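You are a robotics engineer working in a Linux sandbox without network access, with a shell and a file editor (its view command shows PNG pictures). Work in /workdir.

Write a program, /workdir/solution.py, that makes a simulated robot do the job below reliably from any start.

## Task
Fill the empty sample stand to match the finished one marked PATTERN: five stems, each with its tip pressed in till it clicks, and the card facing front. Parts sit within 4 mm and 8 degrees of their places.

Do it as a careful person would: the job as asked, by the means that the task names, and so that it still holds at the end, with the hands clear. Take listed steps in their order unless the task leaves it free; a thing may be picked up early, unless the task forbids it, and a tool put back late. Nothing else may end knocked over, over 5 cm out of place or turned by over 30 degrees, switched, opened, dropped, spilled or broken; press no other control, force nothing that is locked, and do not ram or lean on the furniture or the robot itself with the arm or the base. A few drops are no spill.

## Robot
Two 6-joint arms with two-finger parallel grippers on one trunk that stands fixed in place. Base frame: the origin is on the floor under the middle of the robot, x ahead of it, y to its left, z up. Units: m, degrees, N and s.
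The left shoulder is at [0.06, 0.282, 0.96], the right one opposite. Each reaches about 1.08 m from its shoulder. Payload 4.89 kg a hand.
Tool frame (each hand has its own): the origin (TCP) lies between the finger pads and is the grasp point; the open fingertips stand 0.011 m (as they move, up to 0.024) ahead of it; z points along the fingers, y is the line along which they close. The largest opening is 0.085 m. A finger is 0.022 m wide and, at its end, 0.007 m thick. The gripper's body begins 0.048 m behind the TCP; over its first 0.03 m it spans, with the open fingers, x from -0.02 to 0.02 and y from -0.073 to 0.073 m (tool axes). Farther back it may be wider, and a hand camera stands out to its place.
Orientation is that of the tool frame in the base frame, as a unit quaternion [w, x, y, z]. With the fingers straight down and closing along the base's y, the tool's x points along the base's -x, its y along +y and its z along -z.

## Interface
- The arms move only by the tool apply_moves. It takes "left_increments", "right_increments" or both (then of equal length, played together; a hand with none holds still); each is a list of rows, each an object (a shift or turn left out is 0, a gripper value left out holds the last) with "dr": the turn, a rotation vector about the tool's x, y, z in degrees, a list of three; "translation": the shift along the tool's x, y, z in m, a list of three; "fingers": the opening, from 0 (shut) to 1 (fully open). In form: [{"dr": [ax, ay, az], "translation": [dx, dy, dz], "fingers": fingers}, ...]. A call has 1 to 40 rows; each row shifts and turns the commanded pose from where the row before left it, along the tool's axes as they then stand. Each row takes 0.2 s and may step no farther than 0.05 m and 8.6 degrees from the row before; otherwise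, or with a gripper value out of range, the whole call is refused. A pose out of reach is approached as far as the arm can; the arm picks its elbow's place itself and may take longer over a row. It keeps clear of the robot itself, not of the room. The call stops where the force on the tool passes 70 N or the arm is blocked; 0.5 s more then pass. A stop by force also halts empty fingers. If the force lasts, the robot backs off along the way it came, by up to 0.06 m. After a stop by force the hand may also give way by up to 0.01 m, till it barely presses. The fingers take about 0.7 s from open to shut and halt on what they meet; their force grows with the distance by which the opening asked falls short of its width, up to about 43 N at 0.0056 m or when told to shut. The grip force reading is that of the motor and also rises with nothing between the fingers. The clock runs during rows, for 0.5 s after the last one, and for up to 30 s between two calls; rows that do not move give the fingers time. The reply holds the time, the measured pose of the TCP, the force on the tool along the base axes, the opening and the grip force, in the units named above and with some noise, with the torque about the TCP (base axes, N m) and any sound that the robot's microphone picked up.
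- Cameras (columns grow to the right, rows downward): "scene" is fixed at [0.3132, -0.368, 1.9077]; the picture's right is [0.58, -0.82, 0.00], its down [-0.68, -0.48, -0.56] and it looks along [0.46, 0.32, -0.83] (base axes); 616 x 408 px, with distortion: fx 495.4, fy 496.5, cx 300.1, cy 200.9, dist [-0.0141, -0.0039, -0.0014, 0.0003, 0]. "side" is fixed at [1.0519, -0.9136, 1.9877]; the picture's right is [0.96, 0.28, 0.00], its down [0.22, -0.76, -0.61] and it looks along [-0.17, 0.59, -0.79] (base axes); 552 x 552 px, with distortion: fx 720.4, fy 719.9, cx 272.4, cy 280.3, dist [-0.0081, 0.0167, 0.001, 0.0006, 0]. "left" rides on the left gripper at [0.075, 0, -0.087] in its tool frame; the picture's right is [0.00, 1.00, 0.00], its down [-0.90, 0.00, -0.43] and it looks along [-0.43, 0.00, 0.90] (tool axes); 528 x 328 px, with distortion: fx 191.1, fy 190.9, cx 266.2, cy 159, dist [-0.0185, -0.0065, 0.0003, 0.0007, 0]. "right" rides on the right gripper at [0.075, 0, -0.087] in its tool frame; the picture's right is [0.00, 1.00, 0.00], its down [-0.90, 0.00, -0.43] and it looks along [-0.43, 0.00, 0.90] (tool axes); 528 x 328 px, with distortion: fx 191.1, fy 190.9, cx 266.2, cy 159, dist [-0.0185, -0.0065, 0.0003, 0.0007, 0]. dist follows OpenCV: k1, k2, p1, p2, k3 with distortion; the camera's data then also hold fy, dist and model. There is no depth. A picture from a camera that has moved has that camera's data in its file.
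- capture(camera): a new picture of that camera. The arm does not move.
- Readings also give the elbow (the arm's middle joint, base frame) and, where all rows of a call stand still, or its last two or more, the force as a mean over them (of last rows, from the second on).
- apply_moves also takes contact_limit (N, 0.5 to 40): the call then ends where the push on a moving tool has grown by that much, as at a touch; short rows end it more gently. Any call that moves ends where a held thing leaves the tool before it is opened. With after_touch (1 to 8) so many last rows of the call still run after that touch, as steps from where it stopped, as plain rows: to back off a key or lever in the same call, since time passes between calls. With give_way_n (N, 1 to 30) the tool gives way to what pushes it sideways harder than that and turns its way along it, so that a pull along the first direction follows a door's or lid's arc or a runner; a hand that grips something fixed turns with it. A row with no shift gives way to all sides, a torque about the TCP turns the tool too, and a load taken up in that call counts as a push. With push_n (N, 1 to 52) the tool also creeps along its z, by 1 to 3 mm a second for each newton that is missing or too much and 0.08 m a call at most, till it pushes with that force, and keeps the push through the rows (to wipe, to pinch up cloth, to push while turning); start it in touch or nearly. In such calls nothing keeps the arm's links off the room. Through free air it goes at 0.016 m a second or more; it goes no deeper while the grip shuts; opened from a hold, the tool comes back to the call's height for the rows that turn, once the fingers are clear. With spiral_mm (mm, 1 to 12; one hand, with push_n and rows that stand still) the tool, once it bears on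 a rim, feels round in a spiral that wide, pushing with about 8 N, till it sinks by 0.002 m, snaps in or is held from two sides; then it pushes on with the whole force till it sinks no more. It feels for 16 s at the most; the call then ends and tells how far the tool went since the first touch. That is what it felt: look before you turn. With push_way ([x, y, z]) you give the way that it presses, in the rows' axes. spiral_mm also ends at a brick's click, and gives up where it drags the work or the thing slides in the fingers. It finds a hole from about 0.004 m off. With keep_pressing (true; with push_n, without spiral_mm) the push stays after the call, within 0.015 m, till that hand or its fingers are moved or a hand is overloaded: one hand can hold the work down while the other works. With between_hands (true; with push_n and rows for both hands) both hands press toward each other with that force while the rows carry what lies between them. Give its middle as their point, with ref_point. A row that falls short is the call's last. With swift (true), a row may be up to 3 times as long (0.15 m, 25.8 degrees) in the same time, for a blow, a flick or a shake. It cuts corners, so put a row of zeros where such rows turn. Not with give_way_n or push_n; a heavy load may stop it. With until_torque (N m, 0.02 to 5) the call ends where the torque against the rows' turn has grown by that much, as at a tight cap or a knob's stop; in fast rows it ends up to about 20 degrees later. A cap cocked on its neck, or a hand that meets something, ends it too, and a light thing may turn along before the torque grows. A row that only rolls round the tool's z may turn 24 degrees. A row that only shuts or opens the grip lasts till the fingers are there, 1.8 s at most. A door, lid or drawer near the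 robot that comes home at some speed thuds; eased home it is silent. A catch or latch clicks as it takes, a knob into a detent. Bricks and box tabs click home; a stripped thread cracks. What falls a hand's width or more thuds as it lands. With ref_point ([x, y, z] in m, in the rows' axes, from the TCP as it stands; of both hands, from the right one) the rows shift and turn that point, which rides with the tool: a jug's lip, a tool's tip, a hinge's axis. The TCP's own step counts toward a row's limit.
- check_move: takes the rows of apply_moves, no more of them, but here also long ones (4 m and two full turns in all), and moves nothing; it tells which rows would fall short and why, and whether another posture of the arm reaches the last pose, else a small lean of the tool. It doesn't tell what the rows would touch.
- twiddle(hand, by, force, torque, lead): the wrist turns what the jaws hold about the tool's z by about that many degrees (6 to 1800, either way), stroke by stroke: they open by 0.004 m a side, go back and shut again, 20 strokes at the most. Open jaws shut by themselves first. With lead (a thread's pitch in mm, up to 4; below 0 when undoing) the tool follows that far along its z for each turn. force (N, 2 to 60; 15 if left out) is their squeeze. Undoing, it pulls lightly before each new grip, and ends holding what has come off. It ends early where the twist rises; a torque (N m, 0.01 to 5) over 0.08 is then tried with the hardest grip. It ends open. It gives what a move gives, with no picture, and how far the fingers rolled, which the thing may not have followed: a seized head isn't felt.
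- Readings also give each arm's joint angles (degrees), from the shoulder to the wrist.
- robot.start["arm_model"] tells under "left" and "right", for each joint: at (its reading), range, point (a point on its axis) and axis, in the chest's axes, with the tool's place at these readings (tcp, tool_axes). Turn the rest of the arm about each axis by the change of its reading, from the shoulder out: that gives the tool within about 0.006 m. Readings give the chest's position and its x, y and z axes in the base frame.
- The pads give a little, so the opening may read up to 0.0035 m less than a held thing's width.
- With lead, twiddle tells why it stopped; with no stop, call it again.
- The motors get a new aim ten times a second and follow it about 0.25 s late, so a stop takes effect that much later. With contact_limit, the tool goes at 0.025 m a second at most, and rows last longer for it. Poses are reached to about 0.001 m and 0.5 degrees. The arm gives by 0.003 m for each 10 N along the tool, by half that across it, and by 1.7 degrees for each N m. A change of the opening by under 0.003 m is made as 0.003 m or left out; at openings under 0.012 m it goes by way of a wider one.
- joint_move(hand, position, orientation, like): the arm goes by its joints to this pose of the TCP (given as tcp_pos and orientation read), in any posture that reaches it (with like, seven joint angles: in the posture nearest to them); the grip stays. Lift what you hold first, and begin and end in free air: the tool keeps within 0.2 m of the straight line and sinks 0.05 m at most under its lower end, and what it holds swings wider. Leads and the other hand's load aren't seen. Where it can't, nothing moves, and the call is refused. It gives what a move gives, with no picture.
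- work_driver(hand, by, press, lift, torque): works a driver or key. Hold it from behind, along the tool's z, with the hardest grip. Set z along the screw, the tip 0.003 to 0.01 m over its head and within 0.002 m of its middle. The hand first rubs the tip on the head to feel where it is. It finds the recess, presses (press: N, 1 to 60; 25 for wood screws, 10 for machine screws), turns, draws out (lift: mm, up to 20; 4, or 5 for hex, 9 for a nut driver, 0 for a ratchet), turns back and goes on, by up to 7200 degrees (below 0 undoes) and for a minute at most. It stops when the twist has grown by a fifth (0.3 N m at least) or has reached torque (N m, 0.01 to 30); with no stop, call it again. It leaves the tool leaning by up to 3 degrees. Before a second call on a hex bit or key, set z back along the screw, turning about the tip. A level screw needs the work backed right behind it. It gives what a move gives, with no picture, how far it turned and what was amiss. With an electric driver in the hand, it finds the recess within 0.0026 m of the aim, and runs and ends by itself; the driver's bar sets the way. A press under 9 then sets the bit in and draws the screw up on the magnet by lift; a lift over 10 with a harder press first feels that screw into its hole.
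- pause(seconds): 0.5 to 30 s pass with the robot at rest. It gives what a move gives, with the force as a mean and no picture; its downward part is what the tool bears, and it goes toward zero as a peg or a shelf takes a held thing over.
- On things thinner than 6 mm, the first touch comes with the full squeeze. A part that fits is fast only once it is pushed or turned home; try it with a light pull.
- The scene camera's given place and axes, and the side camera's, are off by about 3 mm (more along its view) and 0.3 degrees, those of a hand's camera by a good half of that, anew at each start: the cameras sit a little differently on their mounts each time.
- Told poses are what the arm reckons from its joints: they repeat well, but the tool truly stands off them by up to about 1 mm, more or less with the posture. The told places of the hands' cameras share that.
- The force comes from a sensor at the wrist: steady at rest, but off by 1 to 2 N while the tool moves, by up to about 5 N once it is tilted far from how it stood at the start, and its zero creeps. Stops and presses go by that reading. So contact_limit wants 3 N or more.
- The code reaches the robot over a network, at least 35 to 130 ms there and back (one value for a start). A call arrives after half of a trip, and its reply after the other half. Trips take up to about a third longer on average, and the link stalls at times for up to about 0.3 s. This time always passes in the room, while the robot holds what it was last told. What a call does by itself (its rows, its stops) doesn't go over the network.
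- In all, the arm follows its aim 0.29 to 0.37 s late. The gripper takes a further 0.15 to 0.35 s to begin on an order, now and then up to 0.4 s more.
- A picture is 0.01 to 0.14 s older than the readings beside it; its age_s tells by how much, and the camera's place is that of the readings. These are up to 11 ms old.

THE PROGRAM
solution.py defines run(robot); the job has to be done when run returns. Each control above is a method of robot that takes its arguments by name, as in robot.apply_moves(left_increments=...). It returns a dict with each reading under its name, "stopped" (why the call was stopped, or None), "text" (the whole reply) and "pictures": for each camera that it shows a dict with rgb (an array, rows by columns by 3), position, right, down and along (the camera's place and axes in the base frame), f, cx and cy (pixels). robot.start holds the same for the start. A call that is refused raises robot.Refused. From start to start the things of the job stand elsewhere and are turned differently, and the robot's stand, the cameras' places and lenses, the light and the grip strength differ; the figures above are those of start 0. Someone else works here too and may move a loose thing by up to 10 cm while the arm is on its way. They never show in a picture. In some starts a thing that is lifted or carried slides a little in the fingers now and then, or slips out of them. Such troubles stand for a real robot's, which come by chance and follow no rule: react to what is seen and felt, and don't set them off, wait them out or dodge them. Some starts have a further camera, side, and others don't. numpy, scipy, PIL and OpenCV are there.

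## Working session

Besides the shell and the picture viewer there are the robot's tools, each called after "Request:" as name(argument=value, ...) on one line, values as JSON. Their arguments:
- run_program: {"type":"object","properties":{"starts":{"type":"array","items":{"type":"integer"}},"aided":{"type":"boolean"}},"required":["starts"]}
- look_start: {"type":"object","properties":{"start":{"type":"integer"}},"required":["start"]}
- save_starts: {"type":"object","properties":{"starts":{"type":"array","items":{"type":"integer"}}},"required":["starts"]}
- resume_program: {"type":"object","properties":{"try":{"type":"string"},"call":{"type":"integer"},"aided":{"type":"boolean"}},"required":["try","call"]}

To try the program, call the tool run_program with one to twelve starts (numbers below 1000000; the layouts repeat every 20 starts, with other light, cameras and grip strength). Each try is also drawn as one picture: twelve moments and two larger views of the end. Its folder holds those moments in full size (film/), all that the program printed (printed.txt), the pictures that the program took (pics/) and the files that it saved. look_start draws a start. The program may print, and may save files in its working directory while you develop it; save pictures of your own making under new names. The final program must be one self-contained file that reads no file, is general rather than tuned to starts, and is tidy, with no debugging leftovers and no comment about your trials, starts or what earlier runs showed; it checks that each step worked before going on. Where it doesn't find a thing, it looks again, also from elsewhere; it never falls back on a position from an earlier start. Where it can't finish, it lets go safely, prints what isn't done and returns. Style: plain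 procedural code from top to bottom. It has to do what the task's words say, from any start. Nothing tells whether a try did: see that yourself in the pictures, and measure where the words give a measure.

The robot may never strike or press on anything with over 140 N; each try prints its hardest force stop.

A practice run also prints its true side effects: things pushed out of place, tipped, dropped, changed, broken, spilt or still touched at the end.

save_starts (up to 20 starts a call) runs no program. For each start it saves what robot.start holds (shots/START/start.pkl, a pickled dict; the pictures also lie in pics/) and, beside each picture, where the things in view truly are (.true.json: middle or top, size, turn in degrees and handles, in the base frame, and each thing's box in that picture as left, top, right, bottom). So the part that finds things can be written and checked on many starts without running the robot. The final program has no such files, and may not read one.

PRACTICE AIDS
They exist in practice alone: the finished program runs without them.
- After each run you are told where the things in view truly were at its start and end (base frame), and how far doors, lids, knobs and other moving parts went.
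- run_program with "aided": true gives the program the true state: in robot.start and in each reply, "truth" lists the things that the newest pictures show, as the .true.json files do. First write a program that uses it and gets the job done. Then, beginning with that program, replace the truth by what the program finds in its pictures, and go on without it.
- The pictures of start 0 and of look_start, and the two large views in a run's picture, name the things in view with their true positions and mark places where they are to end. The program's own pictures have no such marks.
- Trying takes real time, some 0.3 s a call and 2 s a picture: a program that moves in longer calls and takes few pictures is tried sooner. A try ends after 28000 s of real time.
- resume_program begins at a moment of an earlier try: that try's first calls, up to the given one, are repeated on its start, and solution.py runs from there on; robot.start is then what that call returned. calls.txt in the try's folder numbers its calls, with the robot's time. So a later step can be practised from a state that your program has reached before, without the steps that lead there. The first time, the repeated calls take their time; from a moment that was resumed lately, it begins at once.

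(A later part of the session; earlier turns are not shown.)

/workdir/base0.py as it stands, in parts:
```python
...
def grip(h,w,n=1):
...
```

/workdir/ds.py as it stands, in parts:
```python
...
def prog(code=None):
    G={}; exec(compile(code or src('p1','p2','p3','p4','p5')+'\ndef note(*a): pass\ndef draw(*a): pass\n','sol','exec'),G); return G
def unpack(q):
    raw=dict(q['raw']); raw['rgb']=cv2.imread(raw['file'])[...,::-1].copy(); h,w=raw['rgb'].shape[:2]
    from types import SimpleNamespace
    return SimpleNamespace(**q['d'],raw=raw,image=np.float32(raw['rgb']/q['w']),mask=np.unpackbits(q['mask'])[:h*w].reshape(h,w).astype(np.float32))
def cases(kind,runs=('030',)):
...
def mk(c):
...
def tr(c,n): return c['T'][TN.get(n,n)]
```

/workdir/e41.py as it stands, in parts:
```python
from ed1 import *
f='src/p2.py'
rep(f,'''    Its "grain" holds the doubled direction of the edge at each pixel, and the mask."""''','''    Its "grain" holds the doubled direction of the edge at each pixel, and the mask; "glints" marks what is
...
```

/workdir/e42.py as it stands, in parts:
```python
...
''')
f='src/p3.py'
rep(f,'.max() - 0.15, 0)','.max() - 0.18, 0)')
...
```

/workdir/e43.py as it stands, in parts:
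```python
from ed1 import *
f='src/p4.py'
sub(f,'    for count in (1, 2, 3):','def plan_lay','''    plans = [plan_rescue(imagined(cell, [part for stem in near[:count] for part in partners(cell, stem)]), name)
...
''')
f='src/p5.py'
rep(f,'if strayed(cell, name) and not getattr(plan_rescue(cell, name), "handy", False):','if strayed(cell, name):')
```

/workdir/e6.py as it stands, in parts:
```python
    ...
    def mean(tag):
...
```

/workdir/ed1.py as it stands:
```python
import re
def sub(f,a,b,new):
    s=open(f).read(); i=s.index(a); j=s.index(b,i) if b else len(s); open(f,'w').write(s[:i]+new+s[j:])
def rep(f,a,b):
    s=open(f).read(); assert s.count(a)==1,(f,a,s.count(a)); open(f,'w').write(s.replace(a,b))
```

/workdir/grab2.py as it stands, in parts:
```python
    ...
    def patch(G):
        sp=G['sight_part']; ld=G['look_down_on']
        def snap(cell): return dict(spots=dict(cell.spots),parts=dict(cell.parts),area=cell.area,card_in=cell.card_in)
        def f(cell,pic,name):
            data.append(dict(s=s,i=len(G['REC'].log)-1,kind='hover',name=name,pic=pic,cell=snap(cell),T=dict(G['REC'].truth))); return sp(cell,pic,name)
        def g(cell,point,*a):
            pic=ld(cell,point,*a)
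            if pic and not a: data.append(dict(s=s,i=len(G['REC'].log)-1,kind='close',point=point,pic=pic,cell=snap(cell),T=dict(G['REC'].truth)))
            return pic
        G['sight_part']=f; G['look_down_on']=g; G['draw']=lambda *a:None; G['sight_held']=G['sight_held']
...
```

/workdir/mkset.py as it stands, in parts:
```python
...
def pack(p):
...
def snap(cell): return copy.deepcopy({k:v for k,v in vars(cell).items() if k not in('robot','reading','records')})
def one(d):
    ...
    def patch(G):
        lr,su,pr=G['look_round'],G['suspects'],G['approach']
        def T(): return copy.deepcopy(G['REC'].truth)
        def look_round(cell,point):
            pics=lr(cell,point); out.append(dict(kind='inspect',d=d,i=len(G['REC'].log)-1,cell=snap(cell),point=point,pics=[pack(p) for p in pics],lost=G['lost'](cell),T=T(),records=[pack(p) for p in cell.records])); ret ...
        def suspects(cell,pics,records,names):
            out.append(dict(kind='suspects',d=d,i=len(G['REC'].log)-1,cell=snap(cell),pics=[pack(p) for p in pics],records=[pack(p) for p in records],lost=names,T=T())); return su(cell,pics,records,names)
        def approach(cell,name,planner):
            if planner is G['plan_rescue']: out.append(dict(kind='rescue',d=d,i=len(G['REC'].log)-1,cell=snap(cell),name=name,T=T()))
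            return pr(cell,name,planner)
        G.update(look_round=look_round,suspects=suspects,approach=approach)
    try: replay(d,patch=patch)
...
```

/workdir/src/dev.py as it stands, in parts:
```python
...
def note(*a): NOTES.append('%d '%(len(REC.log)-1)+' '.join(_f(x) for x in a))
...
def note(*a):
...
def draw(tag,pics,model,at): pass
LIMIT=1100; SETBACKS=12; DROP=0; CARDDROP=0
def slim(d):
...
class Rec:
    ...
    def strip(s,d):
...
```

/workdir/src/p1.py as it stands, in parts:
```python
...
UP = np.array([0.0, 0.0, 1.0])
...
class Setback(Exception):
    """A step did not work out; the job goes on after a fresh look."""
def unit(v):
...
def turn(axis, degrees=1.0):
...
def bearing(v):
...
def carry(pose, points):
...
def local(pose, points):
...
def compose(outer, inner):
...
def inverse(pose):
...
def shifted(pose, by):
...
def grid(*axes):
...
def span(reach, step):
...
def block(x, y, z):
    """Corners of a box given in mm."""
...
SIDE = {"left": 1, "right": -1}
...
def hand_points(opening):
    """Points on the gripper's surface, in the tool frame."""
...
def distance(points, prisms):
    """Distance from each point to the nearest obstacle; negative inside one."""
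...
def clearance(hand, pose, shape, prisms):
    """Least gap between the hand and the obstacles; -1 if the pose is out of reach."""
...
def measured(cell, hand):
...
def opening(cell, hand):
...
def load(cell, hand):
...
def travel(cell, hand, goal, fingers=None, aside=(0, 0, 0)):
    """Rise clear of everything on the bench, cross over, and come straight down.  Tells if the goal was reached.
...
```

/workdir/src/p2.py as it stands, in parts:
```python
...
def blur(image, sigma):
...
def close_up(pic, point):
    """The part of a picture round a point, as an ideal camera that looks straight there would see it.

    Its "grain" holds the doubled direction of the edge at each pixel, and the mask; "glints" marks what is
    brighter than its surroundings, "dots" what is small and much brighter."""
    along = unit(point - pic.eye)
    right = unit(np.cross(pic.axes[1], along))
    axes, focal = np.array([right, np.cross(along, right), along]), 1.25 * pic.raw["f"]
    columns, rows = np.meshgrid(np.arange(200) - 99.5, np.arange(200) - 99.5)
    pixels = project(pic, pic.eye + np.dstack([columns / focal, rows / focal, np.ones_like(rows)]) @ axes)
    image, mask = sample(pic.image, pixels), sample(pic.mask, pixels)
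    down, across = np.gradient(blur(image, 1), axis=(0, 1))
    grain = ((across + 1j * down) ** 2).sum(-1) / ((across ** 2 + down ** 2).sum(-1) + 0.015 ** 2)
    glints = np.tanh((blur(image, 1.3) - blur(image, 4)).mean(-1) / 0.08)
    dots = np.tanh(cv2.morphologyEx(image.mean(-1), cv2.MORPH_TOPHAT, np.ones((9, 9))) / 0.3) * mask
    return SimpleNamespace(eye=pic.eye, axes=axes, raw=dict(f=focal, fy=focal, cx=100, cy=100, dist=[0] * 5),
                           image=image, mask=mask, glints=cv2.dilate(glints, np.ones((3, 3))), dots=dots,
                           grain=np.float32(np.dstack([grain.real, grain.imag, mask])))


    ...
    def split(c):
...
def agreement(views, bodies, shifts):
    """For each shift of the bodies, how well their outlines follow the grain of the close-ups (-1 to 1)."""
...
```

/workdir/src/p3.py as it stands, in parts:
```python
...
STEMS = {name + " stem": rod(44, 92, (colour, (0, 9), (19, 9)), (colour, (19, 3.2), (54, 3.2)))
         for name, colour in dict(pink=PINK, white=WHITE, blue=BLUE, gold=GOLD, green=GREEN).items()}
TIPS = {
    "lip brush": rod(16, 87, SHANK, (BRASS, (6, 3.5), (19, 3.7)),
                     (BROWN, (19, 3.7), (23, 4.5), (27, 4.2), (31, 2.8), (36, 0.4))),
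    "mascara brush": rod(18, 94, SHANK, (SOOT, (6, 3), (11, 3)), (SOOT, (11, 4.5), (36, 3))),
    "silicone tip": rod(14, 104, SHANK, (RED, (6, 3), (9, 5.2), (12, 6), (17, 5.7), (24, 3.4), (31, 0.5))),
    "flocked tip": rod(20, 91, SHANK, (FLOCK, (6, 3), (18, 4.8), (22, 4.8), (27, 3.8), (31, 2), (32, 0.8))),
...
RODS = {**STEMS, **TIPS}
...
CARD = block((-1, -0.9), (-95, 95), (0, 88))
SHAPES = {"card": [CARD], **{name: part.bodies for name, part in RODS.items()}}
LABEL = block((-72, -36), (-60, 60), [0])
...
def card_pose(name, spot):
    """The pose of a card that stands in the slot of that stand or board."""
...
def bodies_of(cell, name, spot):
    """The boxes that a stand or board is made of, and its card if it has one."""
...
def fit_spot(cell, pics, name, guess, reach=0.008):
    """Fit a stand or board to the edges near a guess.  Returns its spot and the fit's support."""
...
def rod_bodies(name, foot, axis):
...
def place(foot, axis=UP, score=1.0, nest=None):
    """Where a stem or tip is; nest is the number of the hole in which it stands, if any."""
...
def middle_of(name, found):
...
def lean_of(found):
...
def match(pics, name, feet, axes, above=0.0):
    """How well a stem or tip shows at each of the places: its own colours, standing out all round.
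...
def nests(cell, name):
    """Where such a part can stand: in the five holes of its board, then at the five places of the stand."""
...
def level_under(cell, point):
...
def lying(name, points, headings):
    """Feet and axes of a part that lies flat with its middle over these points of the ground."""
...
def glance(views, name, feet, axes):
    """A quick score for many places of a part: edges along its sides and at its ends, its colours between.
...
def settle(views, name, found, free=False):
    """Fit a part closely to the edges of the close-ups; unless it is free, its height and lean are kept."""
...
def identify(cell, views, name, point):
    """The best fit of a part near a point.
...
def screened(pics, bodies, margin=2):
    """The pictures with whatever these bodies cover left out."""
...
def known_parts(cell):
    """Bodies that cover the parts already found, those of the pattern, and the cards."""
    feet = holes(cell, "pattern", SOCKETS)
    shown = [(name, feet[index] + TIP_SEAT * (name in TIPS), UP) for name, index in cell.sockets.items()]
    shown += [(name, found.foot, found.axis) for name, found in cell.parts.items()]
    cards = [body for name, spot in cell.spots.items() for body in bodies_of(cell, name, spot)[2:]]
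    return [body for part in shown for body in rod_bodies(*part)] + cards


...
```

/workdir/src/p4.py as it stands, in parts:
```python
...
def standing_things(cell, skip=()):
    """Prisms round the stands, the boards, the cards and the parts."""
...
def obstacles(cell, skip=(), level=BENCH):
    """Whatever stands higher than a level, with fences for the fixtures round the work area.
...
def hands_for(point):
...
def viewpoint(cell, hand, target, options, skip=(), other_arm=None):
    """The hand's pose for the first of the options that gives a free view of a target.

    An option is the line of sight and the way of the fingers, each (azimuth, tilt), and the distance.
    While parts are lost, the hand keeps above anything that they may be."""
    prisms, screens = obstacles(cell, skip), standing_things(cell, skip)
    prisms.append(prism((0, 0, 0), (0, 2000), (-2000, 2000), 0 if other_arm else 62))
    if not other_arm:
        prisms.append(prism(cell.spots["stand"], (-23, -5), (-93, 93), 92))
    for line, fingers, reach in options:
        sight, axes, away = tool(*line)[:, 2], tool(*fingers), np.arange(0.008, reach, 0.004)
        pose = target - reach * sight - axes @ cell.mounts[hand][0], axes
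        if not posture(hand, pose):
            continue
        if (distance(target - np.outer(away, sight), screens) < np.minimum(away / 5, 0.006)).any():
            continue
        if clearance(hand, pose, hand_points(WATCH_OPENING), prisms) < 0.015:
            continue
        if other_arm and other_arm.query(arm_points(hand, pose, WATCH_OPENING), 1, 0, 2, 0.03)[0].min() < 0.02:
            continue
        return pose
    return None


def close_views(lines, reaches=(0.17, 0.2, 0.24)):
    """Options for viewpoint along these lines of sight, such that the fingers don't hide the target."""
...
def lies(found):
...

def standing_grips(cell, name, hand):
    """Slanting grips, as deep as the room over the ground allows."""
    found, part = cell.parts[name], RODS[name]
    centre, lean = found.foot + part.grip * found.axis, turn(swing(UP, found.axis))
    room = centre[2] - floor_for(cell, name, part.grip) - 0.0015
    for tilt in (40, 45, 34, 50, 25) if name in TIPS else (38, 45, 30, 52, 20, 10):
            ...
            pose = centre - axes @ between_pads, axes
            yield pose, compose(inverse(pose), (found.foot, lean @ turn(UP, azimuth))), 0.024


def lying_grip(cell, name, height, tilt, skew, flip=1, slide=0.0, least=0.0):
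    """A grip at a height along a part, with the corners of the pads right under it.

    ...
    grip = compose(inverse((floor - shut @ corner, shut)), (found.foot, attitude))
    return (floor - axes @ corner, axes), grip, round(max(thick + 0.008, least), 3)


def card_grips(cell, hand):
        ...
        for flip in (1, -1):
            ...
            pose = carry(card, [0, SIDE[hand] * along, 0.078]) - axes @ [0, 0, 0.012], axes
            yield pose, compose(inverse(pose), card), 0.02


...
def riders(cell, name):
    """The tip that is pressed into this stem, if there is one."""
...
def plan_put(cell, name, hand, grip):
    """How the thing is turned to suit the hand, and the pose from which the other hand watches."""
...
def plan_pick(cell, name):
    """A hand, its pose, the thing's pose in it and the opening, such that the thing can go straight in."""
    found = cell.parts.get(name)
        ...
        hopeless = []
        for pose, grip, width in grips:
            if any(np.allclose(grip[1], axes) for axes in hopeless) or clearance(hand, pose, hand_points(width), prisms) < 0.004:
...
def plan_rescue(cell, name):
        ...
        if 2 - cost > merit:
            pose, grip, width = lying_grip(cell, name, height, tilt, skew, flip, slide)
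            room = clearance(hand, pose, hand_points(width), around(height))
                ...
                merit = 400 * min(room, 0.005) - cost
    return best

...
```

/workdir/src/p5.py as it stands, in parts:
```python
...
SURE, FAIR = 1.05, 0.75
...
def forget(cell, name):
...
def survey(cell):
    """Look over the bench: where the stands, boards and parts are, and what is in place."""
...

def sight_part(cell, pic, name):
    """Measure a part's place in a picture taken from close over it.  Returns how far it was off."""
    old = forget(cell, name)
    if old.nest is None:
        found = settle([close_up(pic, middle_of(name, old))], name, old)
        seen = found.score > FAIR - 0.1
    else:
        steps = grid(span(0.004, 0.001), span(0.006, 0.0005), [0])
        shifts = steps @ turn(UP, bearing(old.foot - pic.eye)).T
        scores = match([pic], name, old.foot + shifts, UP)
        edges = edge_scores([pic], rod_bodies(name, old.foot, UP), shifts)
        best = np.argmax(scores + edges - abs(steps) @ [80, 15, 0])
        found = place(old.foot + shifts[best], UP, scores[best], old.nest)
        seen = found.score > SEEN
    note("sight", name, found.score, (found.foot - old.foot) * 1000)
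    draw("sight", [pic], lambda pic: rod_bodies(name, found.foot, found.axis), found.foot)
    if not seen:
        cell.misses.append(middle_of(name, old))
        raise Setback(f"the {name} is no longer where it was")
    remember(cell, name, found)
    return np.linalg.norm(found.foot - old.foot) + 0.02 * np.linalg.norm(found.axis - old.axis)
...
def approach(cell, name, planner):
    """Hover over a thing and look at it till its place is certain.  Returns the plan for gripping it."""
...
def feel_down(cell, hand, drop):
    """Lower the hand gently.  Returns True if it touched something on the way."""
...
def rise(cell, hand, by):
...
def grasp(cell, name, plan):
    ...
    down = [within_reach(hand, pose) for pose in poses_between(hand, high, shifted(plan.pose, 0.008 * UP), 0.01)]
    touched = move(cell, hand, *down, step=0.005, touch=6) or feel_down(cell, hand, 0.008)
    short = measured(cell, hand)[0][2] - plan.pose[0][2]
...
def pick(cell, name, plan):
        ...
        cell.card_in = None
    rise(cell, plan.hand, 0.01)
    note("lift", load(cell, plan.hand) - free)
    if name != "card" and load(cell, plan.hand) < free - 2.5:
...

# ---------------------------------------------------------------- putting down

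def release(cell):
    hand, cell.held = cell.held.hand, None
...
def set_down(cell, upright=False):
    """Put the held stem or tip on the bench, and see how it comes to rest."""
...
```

```bash
cd /workdir; export OMP_NUM_THREADS=1 OPENBLAS_NUM_THREADS=1; python3 t47.py 180:371 | head -6; python3 mkset.py 031_start180 | tail -1; python3 t42.py 031 180:404:ste 180:499:flo; cp v/a.png v/b.png; python3 pk.py 180:501:flo 180:597:flo 180:623:flo 180:528:ste 181:243:flo 181:330:flo 180:266:flo 184:221:flo; python3 -c "
import cv2,numpy as np
a=cv2.imread('v/a.png');b=cv2.imread('v/b.png');b=np.pad(b,((0,0),(0,max(0,a.shape[1]-b.shape[1])),(0,0)));cv2.imwrite('v/a.png',np.vstack([b,a]))"
```

```text
180:371
   370 az -1 tilt 40 [ 2.8 -2.6  2.9] tip [0.823, -0.464, 0.775] 1 107.0 board [0.868, -0.383, 0.765] 0 F [1.0, -2.1, 0.5] w 23.6 0.1
   371 az -1 tilt 40 [ 2.9 -0.4  3.1] tip [0.823, -0.466, 0.775] 1 107.0 board [0.868, -0.385, 0.765] 0 F [1.5, -1.3, 1.1] w 9.7 25.3
   372 az -1 tilt 40 [2.8 0.1 5.4] tip [0.822, -0.467, 0.781] 4 111.0 board [0.868, -0.386, 0.769] 4 F [-2.1, -2.2, -1.3] w 9.7 25.4
   373 az -1 tilt 40 [ 5.9  0.1 10.1] tip [0.819, -0.467, 0.791] 10 109.0 board [0.867, -0.388, 0.775] 10 F [-0.4, -2.4, -3.9] w 9.7 25.5
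   374 az 10 tilt 37 [ 23.2  40.9 120.9] tip [0.791, -0.427, 0.774] 7 99.0 board [0.852, -0.358, 0.765] 0 F [1.3, -1.9, 0.6] w 0.0 21.3
runs/031_start180 54
180:404:ste 0.810892889743063 [ 0.903 -0.318  0.768] [0.896, -0.296, 0.768] 79 None
180:499:flo 1.630698549481243 [ 0.848 -0.426  0.772] [0.85, -0.426, 0.769] 91 None
```

View /workdir/v/a.png

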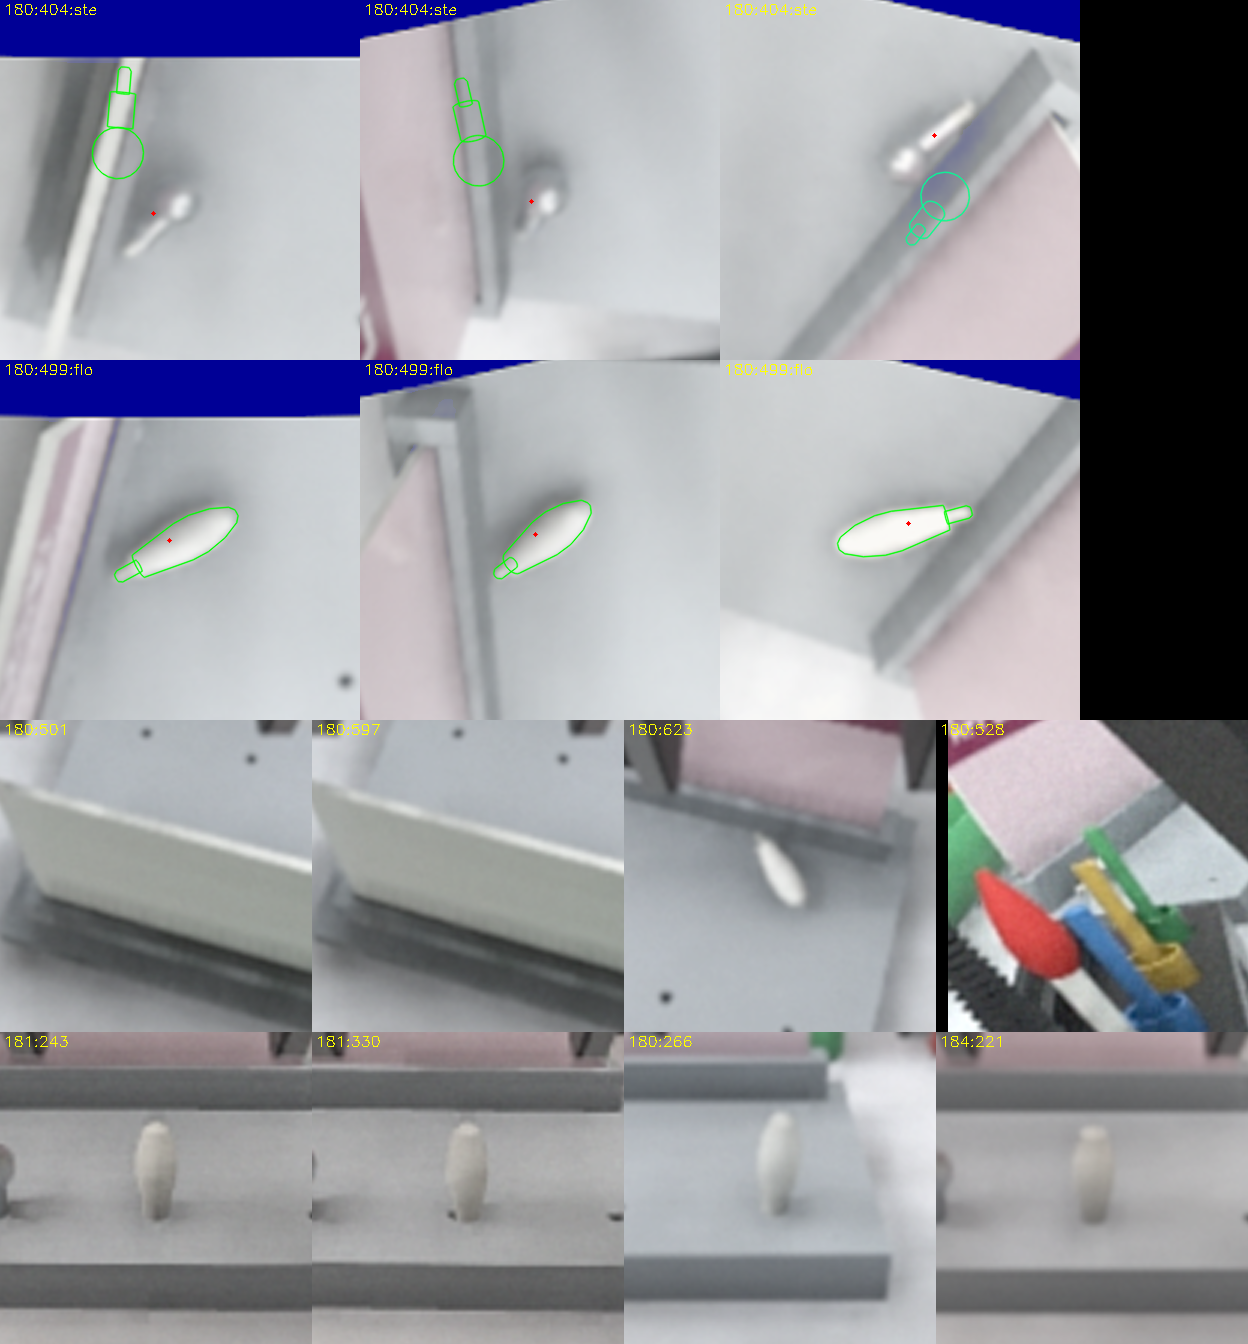

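```bash
cd /workdir; python3 - <<'E'
from ed1 import *
rep('mkset.py',"        G.update(look_round","""        sp=G['sight_part']
        def sight_part(cell,pic,name):
            out.append(dict(kind='sight',d=d,i=len(G['REC'].log)-1,cell=snap(cell),name=name,pics=[pack(pic)],T=T())); return sp(cell,pic,name)
        G.update(sight_part=sight_part,look_round""")
E
export OMP_NUM_THREADS=1 OPENBLAS_NUM_THREADS=1; python3 mkset.py 031 | grep runs/ | tr '\n' ' '
cat > t48.py <<'E'
from ds import *
G=prog(); globals().update({k:v for k,v in G.items() if k not in('draw','__builtins__','__name__')})
R={}
for c in cases('sight',sys.argv[1].split(',')):
    cell=mk(c); n=c['name']; old=cell.parts[n]
    if old.nest is None: continue
    pic=unpack(c['pics'][0]); t=np.array(tr(c,n)['centre']); B=turn(UP,bearing(old.foot-pic.eye))
    if tr(c,n)['tilt']>3: continue
    sight_part(cell,pic,n); a=cell.parts[n]
    b=settle([close_up(pic,middle_of(n,old))],n,old)
    board='stem board' if n in STEMS else 'tip board'
    cell.spots[board],sup=fit_spot(cell,[pic],board,cell.spots[board],0.004); d=nests(cell,n)[old.nest]
    R.setdefault(n if n in TIPS else 'stem',[]).append([((f-t)@B)[:2]*1000 for f in (old.foot,a.foot,b.foot,d)])
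    if n=='flocked tip': print(c['d'][-3:],np.round(R[n][-1],1).tolist(),round(b.score,2))
for n,E in R.items():
    E=np.array(E); print(n,len(E))
    for k,w in enumerate(('prior','now','settle','board')): print('  ',w,'mean',E[:,k].mean(0).round(1),'rms',np.sqrt((E[:,k]**2).mean(0)).round(1),'max',abs(E[:,k]).max(0).round(1))
E
python3 t48.py 031
```

```text
runs/031_start181 47 runs/031_start182 17 runs/031_start180 74 runs/031_start183 17 runs/031_start184 28 runs/031_start185 14 runs/031_start186 16 runs/031_start187 20 runs/031_start198 30 runs/031_start199 22 180 [[2.0, 0.7], [2.0, -1.8], [4.8, 0.2], [3.9, 0.5]] 0.69
180 [[1.0, 0.4], [1.0, -0.6], [3.7, -0.7], [5.0, -0.7]] 0.84
181 [[-0.3, -0.1], [-0.3, -2.6], [2.0, -0.4], [1.4, 1.6]] 0.84
181 [[1.3, 2.7], [1.3, -1.8], [4.2, -0.5], [3.1, 4.3]] 0.82
181 [[2.4, 3.2], [2.4, 1.7], [5.0, 0.6], [2.6, 2.7]] 0.89
181 [[-0.6, -0.2], [-0.6, -2.2], [3.3, -0.2], [1.4, 0.7]] 0.88
182 [[-0.5, 0.6], [-0.5, 0.6], [1.9, 0.8], [0.6, 2.1]] 0.76
183 [[-0.7, 0.0], [-0.7, -1.5], [2.4, -0.9], [0.6, 1.2]] 1.02
184 [[-0.9, 0.7], [-0.9, 0.2], [1.3, -0.2], [0.7, 0.5]] 0.72
185 [[-0.5, -0.4], [-0.5, -1.4], [2.8, -0.7], [0.3, -0.4]] 1.05
186 [[-1.8, 0.7], [-1.8, -0.3], [1.9, -0.2], [-1.2, 0.5]] 1.15
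187 [[-1.3, -0.2], [-1.3, -2.2], [1.9, -1.0], [0.6, -0.4]] 0.8
198 [[0.4, 0.4], [0.4, -1.6], [1.8, -0.9], [1.2, 0.2]] 0.75
199 [[-1.4, 0.4], [-1.4, 0.4], [1.2, -0.5], [0.0, 0.2]] 0.67
stem 50
   prior mean [-0.9  0.2] rms [1.4 0.6] max [2.9 1.3]
   now mean [-0.8 -0. ] rms [1.6 0.6] max [4.4 1.1]
   settle mean [ 2.1 -0. ] rms [2.5 0.5] max [5.1 1. ]
   board mean [-0.9  0.2] rms [1.4 0.8] max [3.  2.6]
flocked tip 14
   prior mean [-0.1  0.6] rms [1.2 1.2] max [2.4 3.2]
   now mean [-0.1 -1. ] rms [1.2 1.6] max [2.4 2.6]
   settle mean [ 2.7 -0.3] rms [3.  0.6] max [5. 1.]
   board mean [1.4 0.9] rms [2.2 1.6] max [5.  4.3]
steel ball tip 9
   prior mean [-0.7  0.5] rms [0.9 0.8] max [1.7 1.7]
   now mean [-0.7 -0. ] rms [0.9 0.4] max [1.7 0.7]
   settle mean [0.5 0. ] rms [0.9 0.3] max [2.  0.6]
   board mean [ 0.5 -0.1] rms [0.8 0.5] max [1.5 0.7]
silicone tip 3
   prior mean [-1.   0.2] rms [1.2 0.5] max [1.8 0.6]
   now mean [-1.   0.1] rms [1.2 0.3] max [1.8 0.4]
   settle mean [0.6 0.2] rms [1.1 0.3] max [1.3 0.5]
   board mean [0.  0.2] rms [0.5 0.4] max [0.7 0.6]
```

```bash
cd /workdir; cat > e44.py <<'E'
from ed1 import *
f='src/p5.py'
sub(f,'def sight_part','    note("sight", name','''def sight_part(cell, pic, name):
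    """Measure a part's place in a picture taken from close over it.  Returns how far it was off."""
    old, middle = cell.parts[name], middle_of(name, cell.parts[name])
    line = middle + np.outer(np.arange(0.012, 0.12, 0.002), unit(pic.eye - middle))
    if old.nest is None and distance(line, standing_things(cell, [name, *riders(cell, name)])).min() < 0.002:
        return 0.0
    forget(cell, name)
    view = close_up(pic, middle)
    if old.nest is None:
        found = settle([view], name, old)
        seen = found.score > FAIR - 0.1
    else:
        steps = grid(span(0.004, 0.001), span(0.006, 0.00025), [0])
        shifts = steps @ turn(UP, bearing(old.foot - pic.eye)).T
        scores = match([pic], name, old.foot + shifts, UP)
        edges = agreement([view], rod_bodies(name, old.foot, UP), shifts)
        best = np.argmax(scores / 3 + edges - abs(steps) @ [80, 10, 0])
        found = place(old.foot + shifts[best], UP, scores[best] + edges[best], old.nest)
        seen = found.score > 0.5
''')
E
python3 e44.py; sed -i "s/if n=='flocked tip': print.*/R[n if n in TIPS else 'stem'][-1].append([a.score,0])/; s/'settle','board')/'settle','board','score')/; s/'max',abs(E\[:,k\]).max(0).round(1))/'max',abs(E[:,k]).max(0).round(1),'min',E[:,k,0].min().round(2))/" t48.py; python3 t48.py 031 | grep -v "prior\|board\|settle"
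cat > t49.py <<'E'
from ds import *
G=prog(); globals().update({k:v for k,v in G.items() if k not in('draw','__builtins__','__name__')})
for c in cases('inspect',['031','030']):
    n='steel ball tip'; t=tr(c,n); point=c['point']-0.008*UP
    if n not in c['lost'] or np.hypot(*(point-t['centre'])[:2])>0.025 or not c['pics'] or t['tilt']<20: continue
    cell=mk(c); pics=[unpack(q) for q in c['pics']]; views=[close_up(p,point+0.01*UP) for p in screened(pics,known_parts(cell))]
    m=np.array(t['centre']); m[2]=level_under(cell,m)
    best=max((settle(views,n,place(*lying(n,m,h))) for h in range(0,360,10)),key=lambda f:f.score); f=identify(cell,views,n,point)
    def parts(f): return np.round([agreement(views,rod_bodies(n,f.foot,f.axis),np.zeros((1,3)))[0],match(views,n,f.foot[None],f.axis)[0],*[glance([v],n,f.foot[None],f.axis)[0] for v in views]],2)
    print(c['d'][-3:],c['i'],'true',round(best.score,2),np.round((middle_of(n,best)-t['centre'])*1000),parts(best),'found',round(f.score,2),np.round((middle_of(n,f)-t['centre'])*1000),parts(f))
E
python3 t49.py
```

```text
stem 50
   now mean [-0.2  0. ] rms [1.5 0.5] max [3.4 1.1] min -2.35
   score mean [1.3 0. ] rms [1.3 0. ] max [1.6 0. ] min 1.07
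flocked tip 14
   now mean [-0.1 -0.2] rms [1.2 0.7] max [2.4 1.5] min -1.77
   score mean [0.7 0. ] rms [0.7 0. ] max [1.1 0. ] min 0.6
steel ball tip 9
   now mean [-0.7  0.1] rms [0.9 0.3] max [1.7 0.5] min -1.73
   score mean [1.1 0. ] rms [1.1 0. ] max [1.2 0. ] min 0.94
silicone tip 3
   now mean [-1.   0.1] rms [1.2 0.3] max [1.8 0.4] min -1.82
   score mean [1.5 0. ] rms [1.5 0. ] max [1.5 0. ] min 1.46
180 404 true 0.83 [0. 1. 0.] [0.28 0.27 0.68 0.82 1.09] found 0.81 [  7. -22.   0.] [0.36 0.45 0.99 0.73 0.  ]
160 452 true 1.11 [-1.  0.  0.] [0.5  0.35 0.96 0.67 1.  ] found 0.9 [2. 1. 0.] [0.34 0.37 0.8  0.72 0.97]
160 787 true 1.16 [-0.  0.  0.] [0.48 0.38 0.88 0.91 1.15] found 1.03 [2. 1. 0.] [0.4  0.47 0.92 0.83 0.95]
```

```bash
cd /workdir; sed -i 's/seen = found.score > 0.5$/seen = found.score > 0.42/' src/p5.py; cat t34.py | head -50; python3 - <<'E'
import pickle,glob
d=pickle.load(open(glob.glob('/workdir/runs/029*/drops.pkl')[0],'rb')); print(type(d),len(d)); x=d[0] if isinstance(d,list) else d
print({k:type(v).__name__ for k,v in x.items()} if isinstance(x,dict) else [type(v).__name__ for v in x])
E
cat t27.py | head -40
```

```text
from t29 import *
exec(open('h2.py').read()); exec(open('h3.py').read()); exec(open('h4.py').read()); NULL=0
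for a in sys.argv[1:]: exec(a)
def q2(f): return f.agree+f.glance/2+f.score/2
def one(x):
    V=[close_up(x['cell'],p,x['point']+0.01*UP) for p in views(x)]
    return max(((n,polish(V,n,h)) for n in x['names'] for h in hunt(x['cell'],V,n,x['point'])),key=lambda e:quality(e[1]))
if __name__=='__main__':
    import multiprocessing as mp
    cv2.setNumThreads(1)
    D=loaddrops(); A=pickle.load(open('v/all.pkl','rb')); t0=time.time()
    for x,a in zip(D,A): x['names']=[x['name']] if x['kind']=='true' else [max(RODS,key=lambda n:max(map(quality,a[n][1])))]
    FF=mp.Pool(2).map(one,D,1); R=[]; Q=[]
    for x,(n,c) in zip(D,FF):
        if x['kind']!='true': Q.append(q2(c)); continue
        e=errs(x,c); R.append([*e,c.agree,c.glance,c.score,q2(c)])
        if e[0]>3 or e[1]>10 or q2(c)<0.95: print(x['id'],x['name'][:5],tr(x,x['name'])['tilt'],c.kind,np.round(e).astype(int),np.round(R[-1][2:],2))
    R=np.array(R); print(len(R),int(time.time()-t0),((R[:,0]>3)|(R[:,1]>10)).sum()); print(np.percentile(R,[5,50,90],axis=0).round(2)); print(np.round(np.sort(Q),2))
<class 'list'> 12
{'kind': 'str', 'name': 'str', 'point': 'ndarray', 'pics': 'list', 'T': 'dict', 'cell': 'dict'}
from pv import *
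from scipy.ndimage import gaussian_filter,map_coordinates
import time
exec(open('h2.py').read())
def loaddrops(run='029'):
    D=[]
    for f in sorted(glob.glob(f'runs/{run}_start*/drops.pkl')):
        for k,x in enumerate(pickle.load(open(f,'rb'))):
            x['id']=f.split('start')[1][:3]+'.%d'%k; x['cell']=SimpleNamespace(**x['cell'],held=None); D.append(x)
    return D
def views(x):
    P=[SimpleNamespace(**{**vars(p),'image':p.image.astype(np.float32),'mask':p.mask.astype(np.float32)}) for p in x['pics']]
    c=x['cell']; c.parts.pop(x['name'],None) if x['kind']=='true' else 0
    B=[b for n,f in c.parts.items() for b in rod_bodies(n,f.foot,f.axis)]
    for n,i in c.sockets.items(): B+=rod_bodies(n,holes(c,'pattern',SOCKETS[i])+TIP_SEAT*(n in TIPS),UP)
    return screened(P,B)
def tile(p,name,f,at,r=42):
    im=np.uint8(255*np.clip(p.image*0.8,0,1)**0.8); im=cv2.resize(im,None,fx=3,fy=3,interpolation=cv2.INTER_CUBIC)
    return crop(globals(),p,draw_(globals(),p,rod_bodies(name,f.foot,f.axis),im,scale=3),at,r,3)[::-1,::-1]
def errs(x,f):
    t=tr(x,x['name']); return np.linalg.norm(middle_of(x['name'],f)-t['centre'])*1000,abs(lean_of(f)-t['tilt'])
if __name__=='__main__':
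    D=loaddrops(); print(len(D),np.bincount([len(x['pics']) for x in D])); R=[]; t0=time.time()
    for x in D:
        if x['kind']!='true': continue
        V=views(x); n=x['name']; H=hunt(x['cell'],V,n,x['point'])
        A=[settle(V,n,h) for h in H]; B=[settle(V,n,close_in(V,n,h)) for h in H]
        for f in A+B: f.agree=agree(V,rod_bodies(n,f.foot,f.axis),np.zeros((1,3)))[0]
        a,b,c=[max(F,key=lambda f:f.agree+f.sharp/2+f.score/2) for F in (A,B,A+B)]
        R.append([*errs(x,H[0]),*errs(x,a),*errs(x,b),*errs(x,c),c.agree,c.sharp,c.score,H[0].score])
        if R[-1][6]>3 or R[-1][7]>10 or c.agree<0.6: print(x['id'],n[:5],len(V),tr(x,n)['tilt'],np.round(R[-1][:8]).astype(int),np.round(R[-1][8:],2))
    R=np.array(R); print(len(R),time.time()-t0); print([int(((R[:,k]>3)|(R[:,k+1]>10)).sum()) for k in (0,2,4,6)]); print(np.percentile(R,[5,50,90],axis=0).round(2))
```

```bash
cd /workdir; cat > t50.py <<'E'
# identify on true and null cases: t50.py NAMEPREFIX [old::new code edits]
from ds import *
from types import SimpleNamespace as NS
import multiprocessing as mp
code=src('p1','p2','p3','p4','p5')+'\ndef note(*a): pass\ndef draw(*a): pass\n'
for e in sys.argv[2:]: a,b=e.split('::'); assert a in code,a; code=code.replace(a,b)
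G=prog(code); globals().update({k:v for k,v in G.items() if k not in('draw','__builtins__','__name__')})
N=[n for n in RODS if n.startswith(sys.argv[1].strip('.'))]; J=[]
for f in sorted(glob.glob('runs/029*/drops.pkl')):
    for k,x in enumerate(pickle.load(open(f,'rb'))):
        for n in N:
            if (x['kind']=='true' and x['name']==n) or (x['kind']!='true' and len(N)==1): J.append((f[-13:-10]+'.%d'%k,n,x,x['kind']=='true'))
for c in cases('inspect',[r[5:8] for r in glob.glob('runs/03*/set.pkl')] and sorted({r[5:8] for r in glob.glob('runs/03*/set.pkl')})):
    for n in N:
        if n in c['lost'] and c['pics']:
            d=np.hypot(*(c['point']-tr(c,n)['centre'])[:2])
            if d<0.025 or d>0.06: J.append(('%s:%d'%(c['d'][-3:],c['i']),n,c,d<0.025))
def one(k):
    tag,n,c,true=J[k]
    if 'lost' in c: cell=mk(c); pics=[unpack(q) for q in c['pics']]; point=c['point']-0.008*UP
    else:
        cell=NS(**copy.deepcopy(c['cell']),held=None); cell.parts.pop(n,None) if true else 0; point=c['point']
        pics=[NS(**{**vars(p),'image':p.image.astype(np.float32),'mask':p.mask.astype(np.float32)}) for p in c['pics']]
    views=[close_up(p,point+0.01*UP) for p in screened(pics,known_parts(cell))]; f=identify(cell,views,n,point); t=tr(c,n)
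    return tag,n,true,f.score-0.2*(len(pics)==1),np.linalg.norm(middle_of(n,f)-t['centre'])*1000,abs(lean_of(f)-t['tilt'])
if __name__=='__main__':
    cv2.setNumThreads(1); R=mp.Pool(2).map(one,range(len(J)),1); T=[r for r in R if r[2]]
    print('true',len(T),np.percentile([r[3] for r in T],[10,50]).round(2),'weak/bad:',['%s %s %.2f e%d l%d'%(r[0],r[1][:3],*r[3:]) for r in T if r[3]<1.05 or r[4]>3.5 or r[5]>12])
    print('null',len(R)-len(T),['%s %.2f'%(r[0],r[3]) for r in sorted((r for r in R if not r[2]),key=lambda r:-r[3])[:8]])
E
export OMP_NUM_THREADS=1 OPENBLAS_NUM_THREADS=1; python3 t50.py steel
python3 - <<'E'
from ed1 import *
rep('src/p3.py','''    cards = [body for name, spot in cell.spots.items() for body in bodies_of(cell, name, spot)[2:]]
''','''    cards = [carry(card_pose(name, cell.spots[name]), LEANING_CARD) for name in ("pattern", cell.card_in) if name]
''')
rep('src/p3.py','SHAPES = {','LEANING_CARD = np.vstack([CARD, block((-5, 6), (-96, 96), [89])])\nSHAPES = {')
rep('src/p2.py','''    glints = np.tanh((blur(image, 1.3) - blur(image, 4)).mean(-1) / 0.08)
''','''    (yy, xy), (_, xx) = map(np.gradient, np.gradient(blur(image.mean(-1), 2.0)))
    glints = np.tanh(np.maximum(-(xx + yy) / 2 - np.hypot((xx - yy) / 2, xy), 0) / 0.008)
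''')
E
python3 t50.py steel; python3 t50.py steel "/ 0.008)::/ 0.014)" "0.5 * probe(view.glints::0.8 * probe(view.glints"
```

```text
true 12 [0.82 0.96] weak/bad: ['150.7 ste 0.88 e0 l2', '152.9 ste 1.06 e8 l42', '153.10 ste 0.88 e1 l2', '155.6 ste 0.89 e1 l2', '156.7 ste 0.79 e1 l3', '160:452 ste 0.90 e1 l3', '160:787 ste 1.03 e2 l3', '180:404 ste 0.81 e23 l2']
null 42 ['180:453 1.00', '154.3 0.96', '180:398 0.94', '152.3 0.88', '159.4 0.79', '153.3 0.74', '180:420 0.73', '159.3 0.65']
true 12 [0.8  1.02] weak/bad: ['150.7 ste 1.01 e0 l2', '152.9 ste 1.09 e8 l42', '153.10 ste 1.04 e1 l2', '155.6 ste 0.87 e0 l2', '156.7 ste 0.80 e1 l3', '160:452 ste 0.95 e1 l3', '160:787 ste 1.00 e3 l3', '180:404 ste 0.70 e23 l2']
null 42 ['180:398 0.95', '154.3 0.93', '158.3 0.86', '160:757 0.78', '156.4 0.77', '180:458 0.76', '180:447 0.76', '180:453 0.74']
true 12 [0.84 1.16] weak/bad: ['152.9 ste 1.24 e8 l42', '155.6 ste 0.94 e0 l2', '156.7 ste 0.83 e1 l3', '180:404 ste 0.83 e12 l62']
null 42 ['180:398 0.96', '158.3 0.86', '154.3 0.82', '156.3 0.81', '160:757 0.78', '156.4 0.77', '180:458 0.76', '180:447 0.76']
```

```bash
cd /workdir; export OMP_NUM_THREADS=1 OPENBLAS_NUM_THREADS=1; sed -i 's|, 0) / 0.008)|, 0) / 0.014)|' src/p2.py; sed -i 's|0.5 \* probe(view.glints|0.8 * probe(view.glints|' src/p3.py
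python3 t50.py steel "glints=cv2.dilate(glints, np.ones((3, 3)))::glints=cv2.dilate(glints, np.ones((5, 5)))"; python3 t50.py steel "glints=cv2.dilate(glints, np.ones((3, 3)))::glints=blur(cv2.dilate(glints, np.ones((5, 5))),1)" "0.8 * score + 0.8 *::score + 0.9 *";  python3 t50.py steel "glints=cv2.dilate(glints, np.ones((3, 3)))::glints=blur(cv2.dilate(glints, np.ones((5, 5))),1)" "0.8 * score + 0.8 *::score + 0.25*probe(view.dots,centres[:,1:4]).mean(1)*probe(view.glints, centres[:, 11])**0.5 + 0.7 *" "dots=dots::dots=cv2.dilate(dots,np.ones((3,3)))"
```

```text
true 12 [0.91 1.14] weak/bad: ['150.7 ste 1.02 e0 l2', '152.9 ste 1.24 e8 l42', '155.6 ste 0.98 e1 l2', '156.7 ste 0.90 e1 l3', '180:404 ste 0.84 e11 l62']
null 42 ['158.3 0.86', '156.3 0.86', '156.4 0.85', '180:398 0.85', '152.3 0.83', '150.4 0.76', '160:757 0.75', '180:453 0.75']
true 12 [0.95 1.24] weak/bad: ['150.7 ste 1.04 e0 l2', '152.9 ste 1.32 e8 l42', '155.6 ste 1.04 e1 l2', '156.7 ste 0.94 e1 l3', '180:404 ste 0.81 e1 l2']
null 42 ['180:398 0.87', '158.3 0.87', '156.3 0.80', '180:410 0.79', '151.2 0.78', '152.2 0.77', '156.4 0.77', '150.4 0.75']
true 12 [0.98 1.26] weak/bad: ['152.9 ste 1.24 e8 l42', '155.6 ste 0.99 e0 l2', '156.7 ste 0.98 e1 l3', '180:404 ste 0.79 e1 l2']
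null 42 ['152.3 0.89', '158.3 0.86', '180:398 0.85', '180:410 0.79', '151.2 0.78', '152.2 0.78', '156.4 0.77', '150.4 0.74']
```

```bash
cd /workdir; cat > e45.py <<'E'
from ed1 import *
rep('src/p2.py','glints=cv2.dilate(glints, np.ones((3, 3)))','glints=blur(cv2.dilate(glints, np.ones((5, 5))), 1)')
rep('src/p3.py','score = 0.8 * score + 0.8 * probe','score += 0.9 * probe')
rep('src/p2.py','''"glints" marks what is
    brighter than its surroundings, "dots" what is small and much brighter."""''','''"glints" marks round
    highlights, "dots" whatever is small and much brighter than its surroundings."""''')
f='src/p5.py'
sub(f,'    rise(cell, plan.hand, 0.01)\n','\n\n# ---------------------------------------------------------------- putting down','''    for step, risen in ((0.009, 0.009), (0.007, 0.016), (0.009, 0.025)):
        rise(cell, plan.hand, step)
        note("lift", load(cell, plan.hand) - free, opening(cell, plan.hand) * 1000)
        if name in TIPS and load(cell, plan.hand) < free - 2.1:
            rise(cell, plan.hand, 0.0005 - risen)
            release(cell)
            raise Setback(f"the {name} sticks in its board")
''')
rep(f,'or feel_down(cell, hand, 0.008)','or feel_down(cell, hand, 0.008 + 0.004 * plan.endwise)')
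f='src/p4.py'
rep(f,'''def lying_grip(cell, name, height, tilt, skew, flip=1, slide=0.0, least=0.0):''','''def gripping(pose, grip, width, endwise=False):
    """A way to take a thing: the hand's pose, the thing's pose in the shut hand, and the opening before."""
    return SimpleNamespace(pose=pose, grip=grip, width=width, endwise=endwise, hand=None, handy=True)


def lying_grip(cell, name, height, tilt, skew, flip=1, slide=0.0, least=0.0):''')
rep(f,'return (floor - axes @ corner, axes), grip, round(max(thick + 0.008, least), 3)','return gripping((floor - axes @ corner, axes), grip, round(max(thick + 0.008, least), 3), endwise)')
rep(f,'yield pose, compose(inverse(pose), (found.foot, lean @ turn(UP, azimuth))), 0.024','yield gripping(pose, compose(inverse(pose), (found.foot, lean @ turn(UP, azimuth))), 0.024)')
rep(f,'yield pose, compose(inverse(pose), card), 0.02','yield gripping(pose, compose(inverse(pose), card), 0.02)')
sub(f,'        for pose, grip, width in grips:','    return None\n\n\ndef plan_rescue','''        for plan in grips:
            if any(np.allclose(plan.grip[1], axes) for axes in hopeless):
                continue
            if clearance(hand, plan.pose, hand_points(plan.width), prisms) < 0.004:
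                continue
            if plan_put(cell, name, hand, plan.grip):
                plan.hand = hand
                return plan
            hopeless.append(plan.grip[1])
''')
sub(f,'            pose, grip, width = lying_grip','    return best','''            plan = lying_grip(cell, name, height, tilt, skew, flip, slide)
            room = clearance(hand, plan.pose, hand_points(plan.width), around(height))
            if room > (-0.002 if cell.card_in == "stand" else 0.002) and 400 * min(room, 0.005) - cost > merit:
                best, merit = plan, 400 * min(room, 0.005) - cost
                best.hand, best.handy = hand, room > 0.002 and not plan.endwise
''')
rep(f,'''"""A hand, its pose, the thing's pose in it and the opening, such that the thing can go straight in."""''','''"""A hand and a grip with which the thing can go straight to its place."""''')
E
python3 e45.py; grep -n "def gripping" -B3 src/p4.py | head -5
python3 - <<'E'
s=open('/workdir/src/p4.py').read()
i=s.index('def gripping'); j=s.index('def lying_grip'); g=s[i:j]; s=s[:i]+s[j:]; k=s.index('def standing_grips'); open('/workdir/src/p4.py','w').write(s[:k]+g+s[k:])
E
cat > src/c3.py <<'E'

def run(robot):
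    cell = SimpleNamespace(robot=robot, reading=robot.start, aim={}, mounts={}, lens_shift={}, white={}, held=None,
                           clicked=False, area=(0.70, 0.77, -0.45, 0.45), spots={}, parts={}, sockets={},
                           stations=[], records=[], misses=[], pressed=set(), card_in="tip board",
                           tries=dict.fromkeys([*RODS, "card"], 0))
    for hand in SIDE:
        pose, raw = measured(cell, hand), robot.start["pictures"][hand]
        cell.aim[hand], cell.lens_shift[hand], cell.white[hand] = pose, np.zeros(3), np.float32([200] * 3)
        cell.mounts[hand] = local(pose, raw["position"]), np.array([raw["right"], raw["down"], raw["along"]]) @ pose[1]
    survey(cell)
    rng=np.random.default_rng(int(robot.start["pictures"]["left"]["rgb"].sum()))
    V=[(90,0,0,0),(90,0,0,1),(75,0,0,1),(-62,0,0,1),(90,30,0,1),(90,0,0.007,1),(45,0,0,0),(-75,-30,0,1)]
    def pl(cell,name):
        skew,tilt,slide,touch=v
        for hand,flip in itertools.product(hands_for(cell.parts[name].foot),(1,-1)):
            p=lying_grip(cell,name,RODS[name].length/2,tilt,skew,flip,slide); p.hand=hand; p.endwise=touch
            if clearance(hand,p.pose,hand_points(p.width),obstacles(cell,(name,)))>0.003 and abs(bearing(p.pose[1]@[-1,0,0]))<110: return p
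    for name in rng.permutation(list(TIPS)):
        name=str(name)
        for k in [-1]+list(rng.permutation(len(V))):
            try:
                if name not in cell.parts: survey(cell)
                if name not in cell.parts: break
                v=V[k]; plan=approach(cell,name,pl if k>=0 else plan_rescue if lies(cell.parts[name]) else plan_pick)
                if not plan: continue
                note('TRY',name[:3],k); pick(cell,name,plan); hand=plan.hand; w=opening(cell,hand); here=cell.aim[hand]
                travel(cell,hand,shifted(here,[0,0.15,0.12])); w2=opening(cell,hand); note('CARRIED',name[:3],k,w*1000,w2*1000)
                set_down(cell)
            except Setback as e:
                note('FAILED',name[:3],k,e)
                if cell.held: set_down(cell)
E
cat src/p1.py src/p2.py src/p3.py src/p4.py src/p5.py src/c3.py src/dev.py > solution.py; sed -i 's/LIMIT=1100/LIMIT=900/' solution.py; python3 -m pyflakes solution.py 2>&1 | head
```

```text
106-            yield gripping(pose, compose(inverse(pose), (found.foot, lean @ turn(UP, azimuth))), 0.024)
107-
108-
109:def gripping(pose, grip, width, endwise=False):
python3.13: No module named pyflakes
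```

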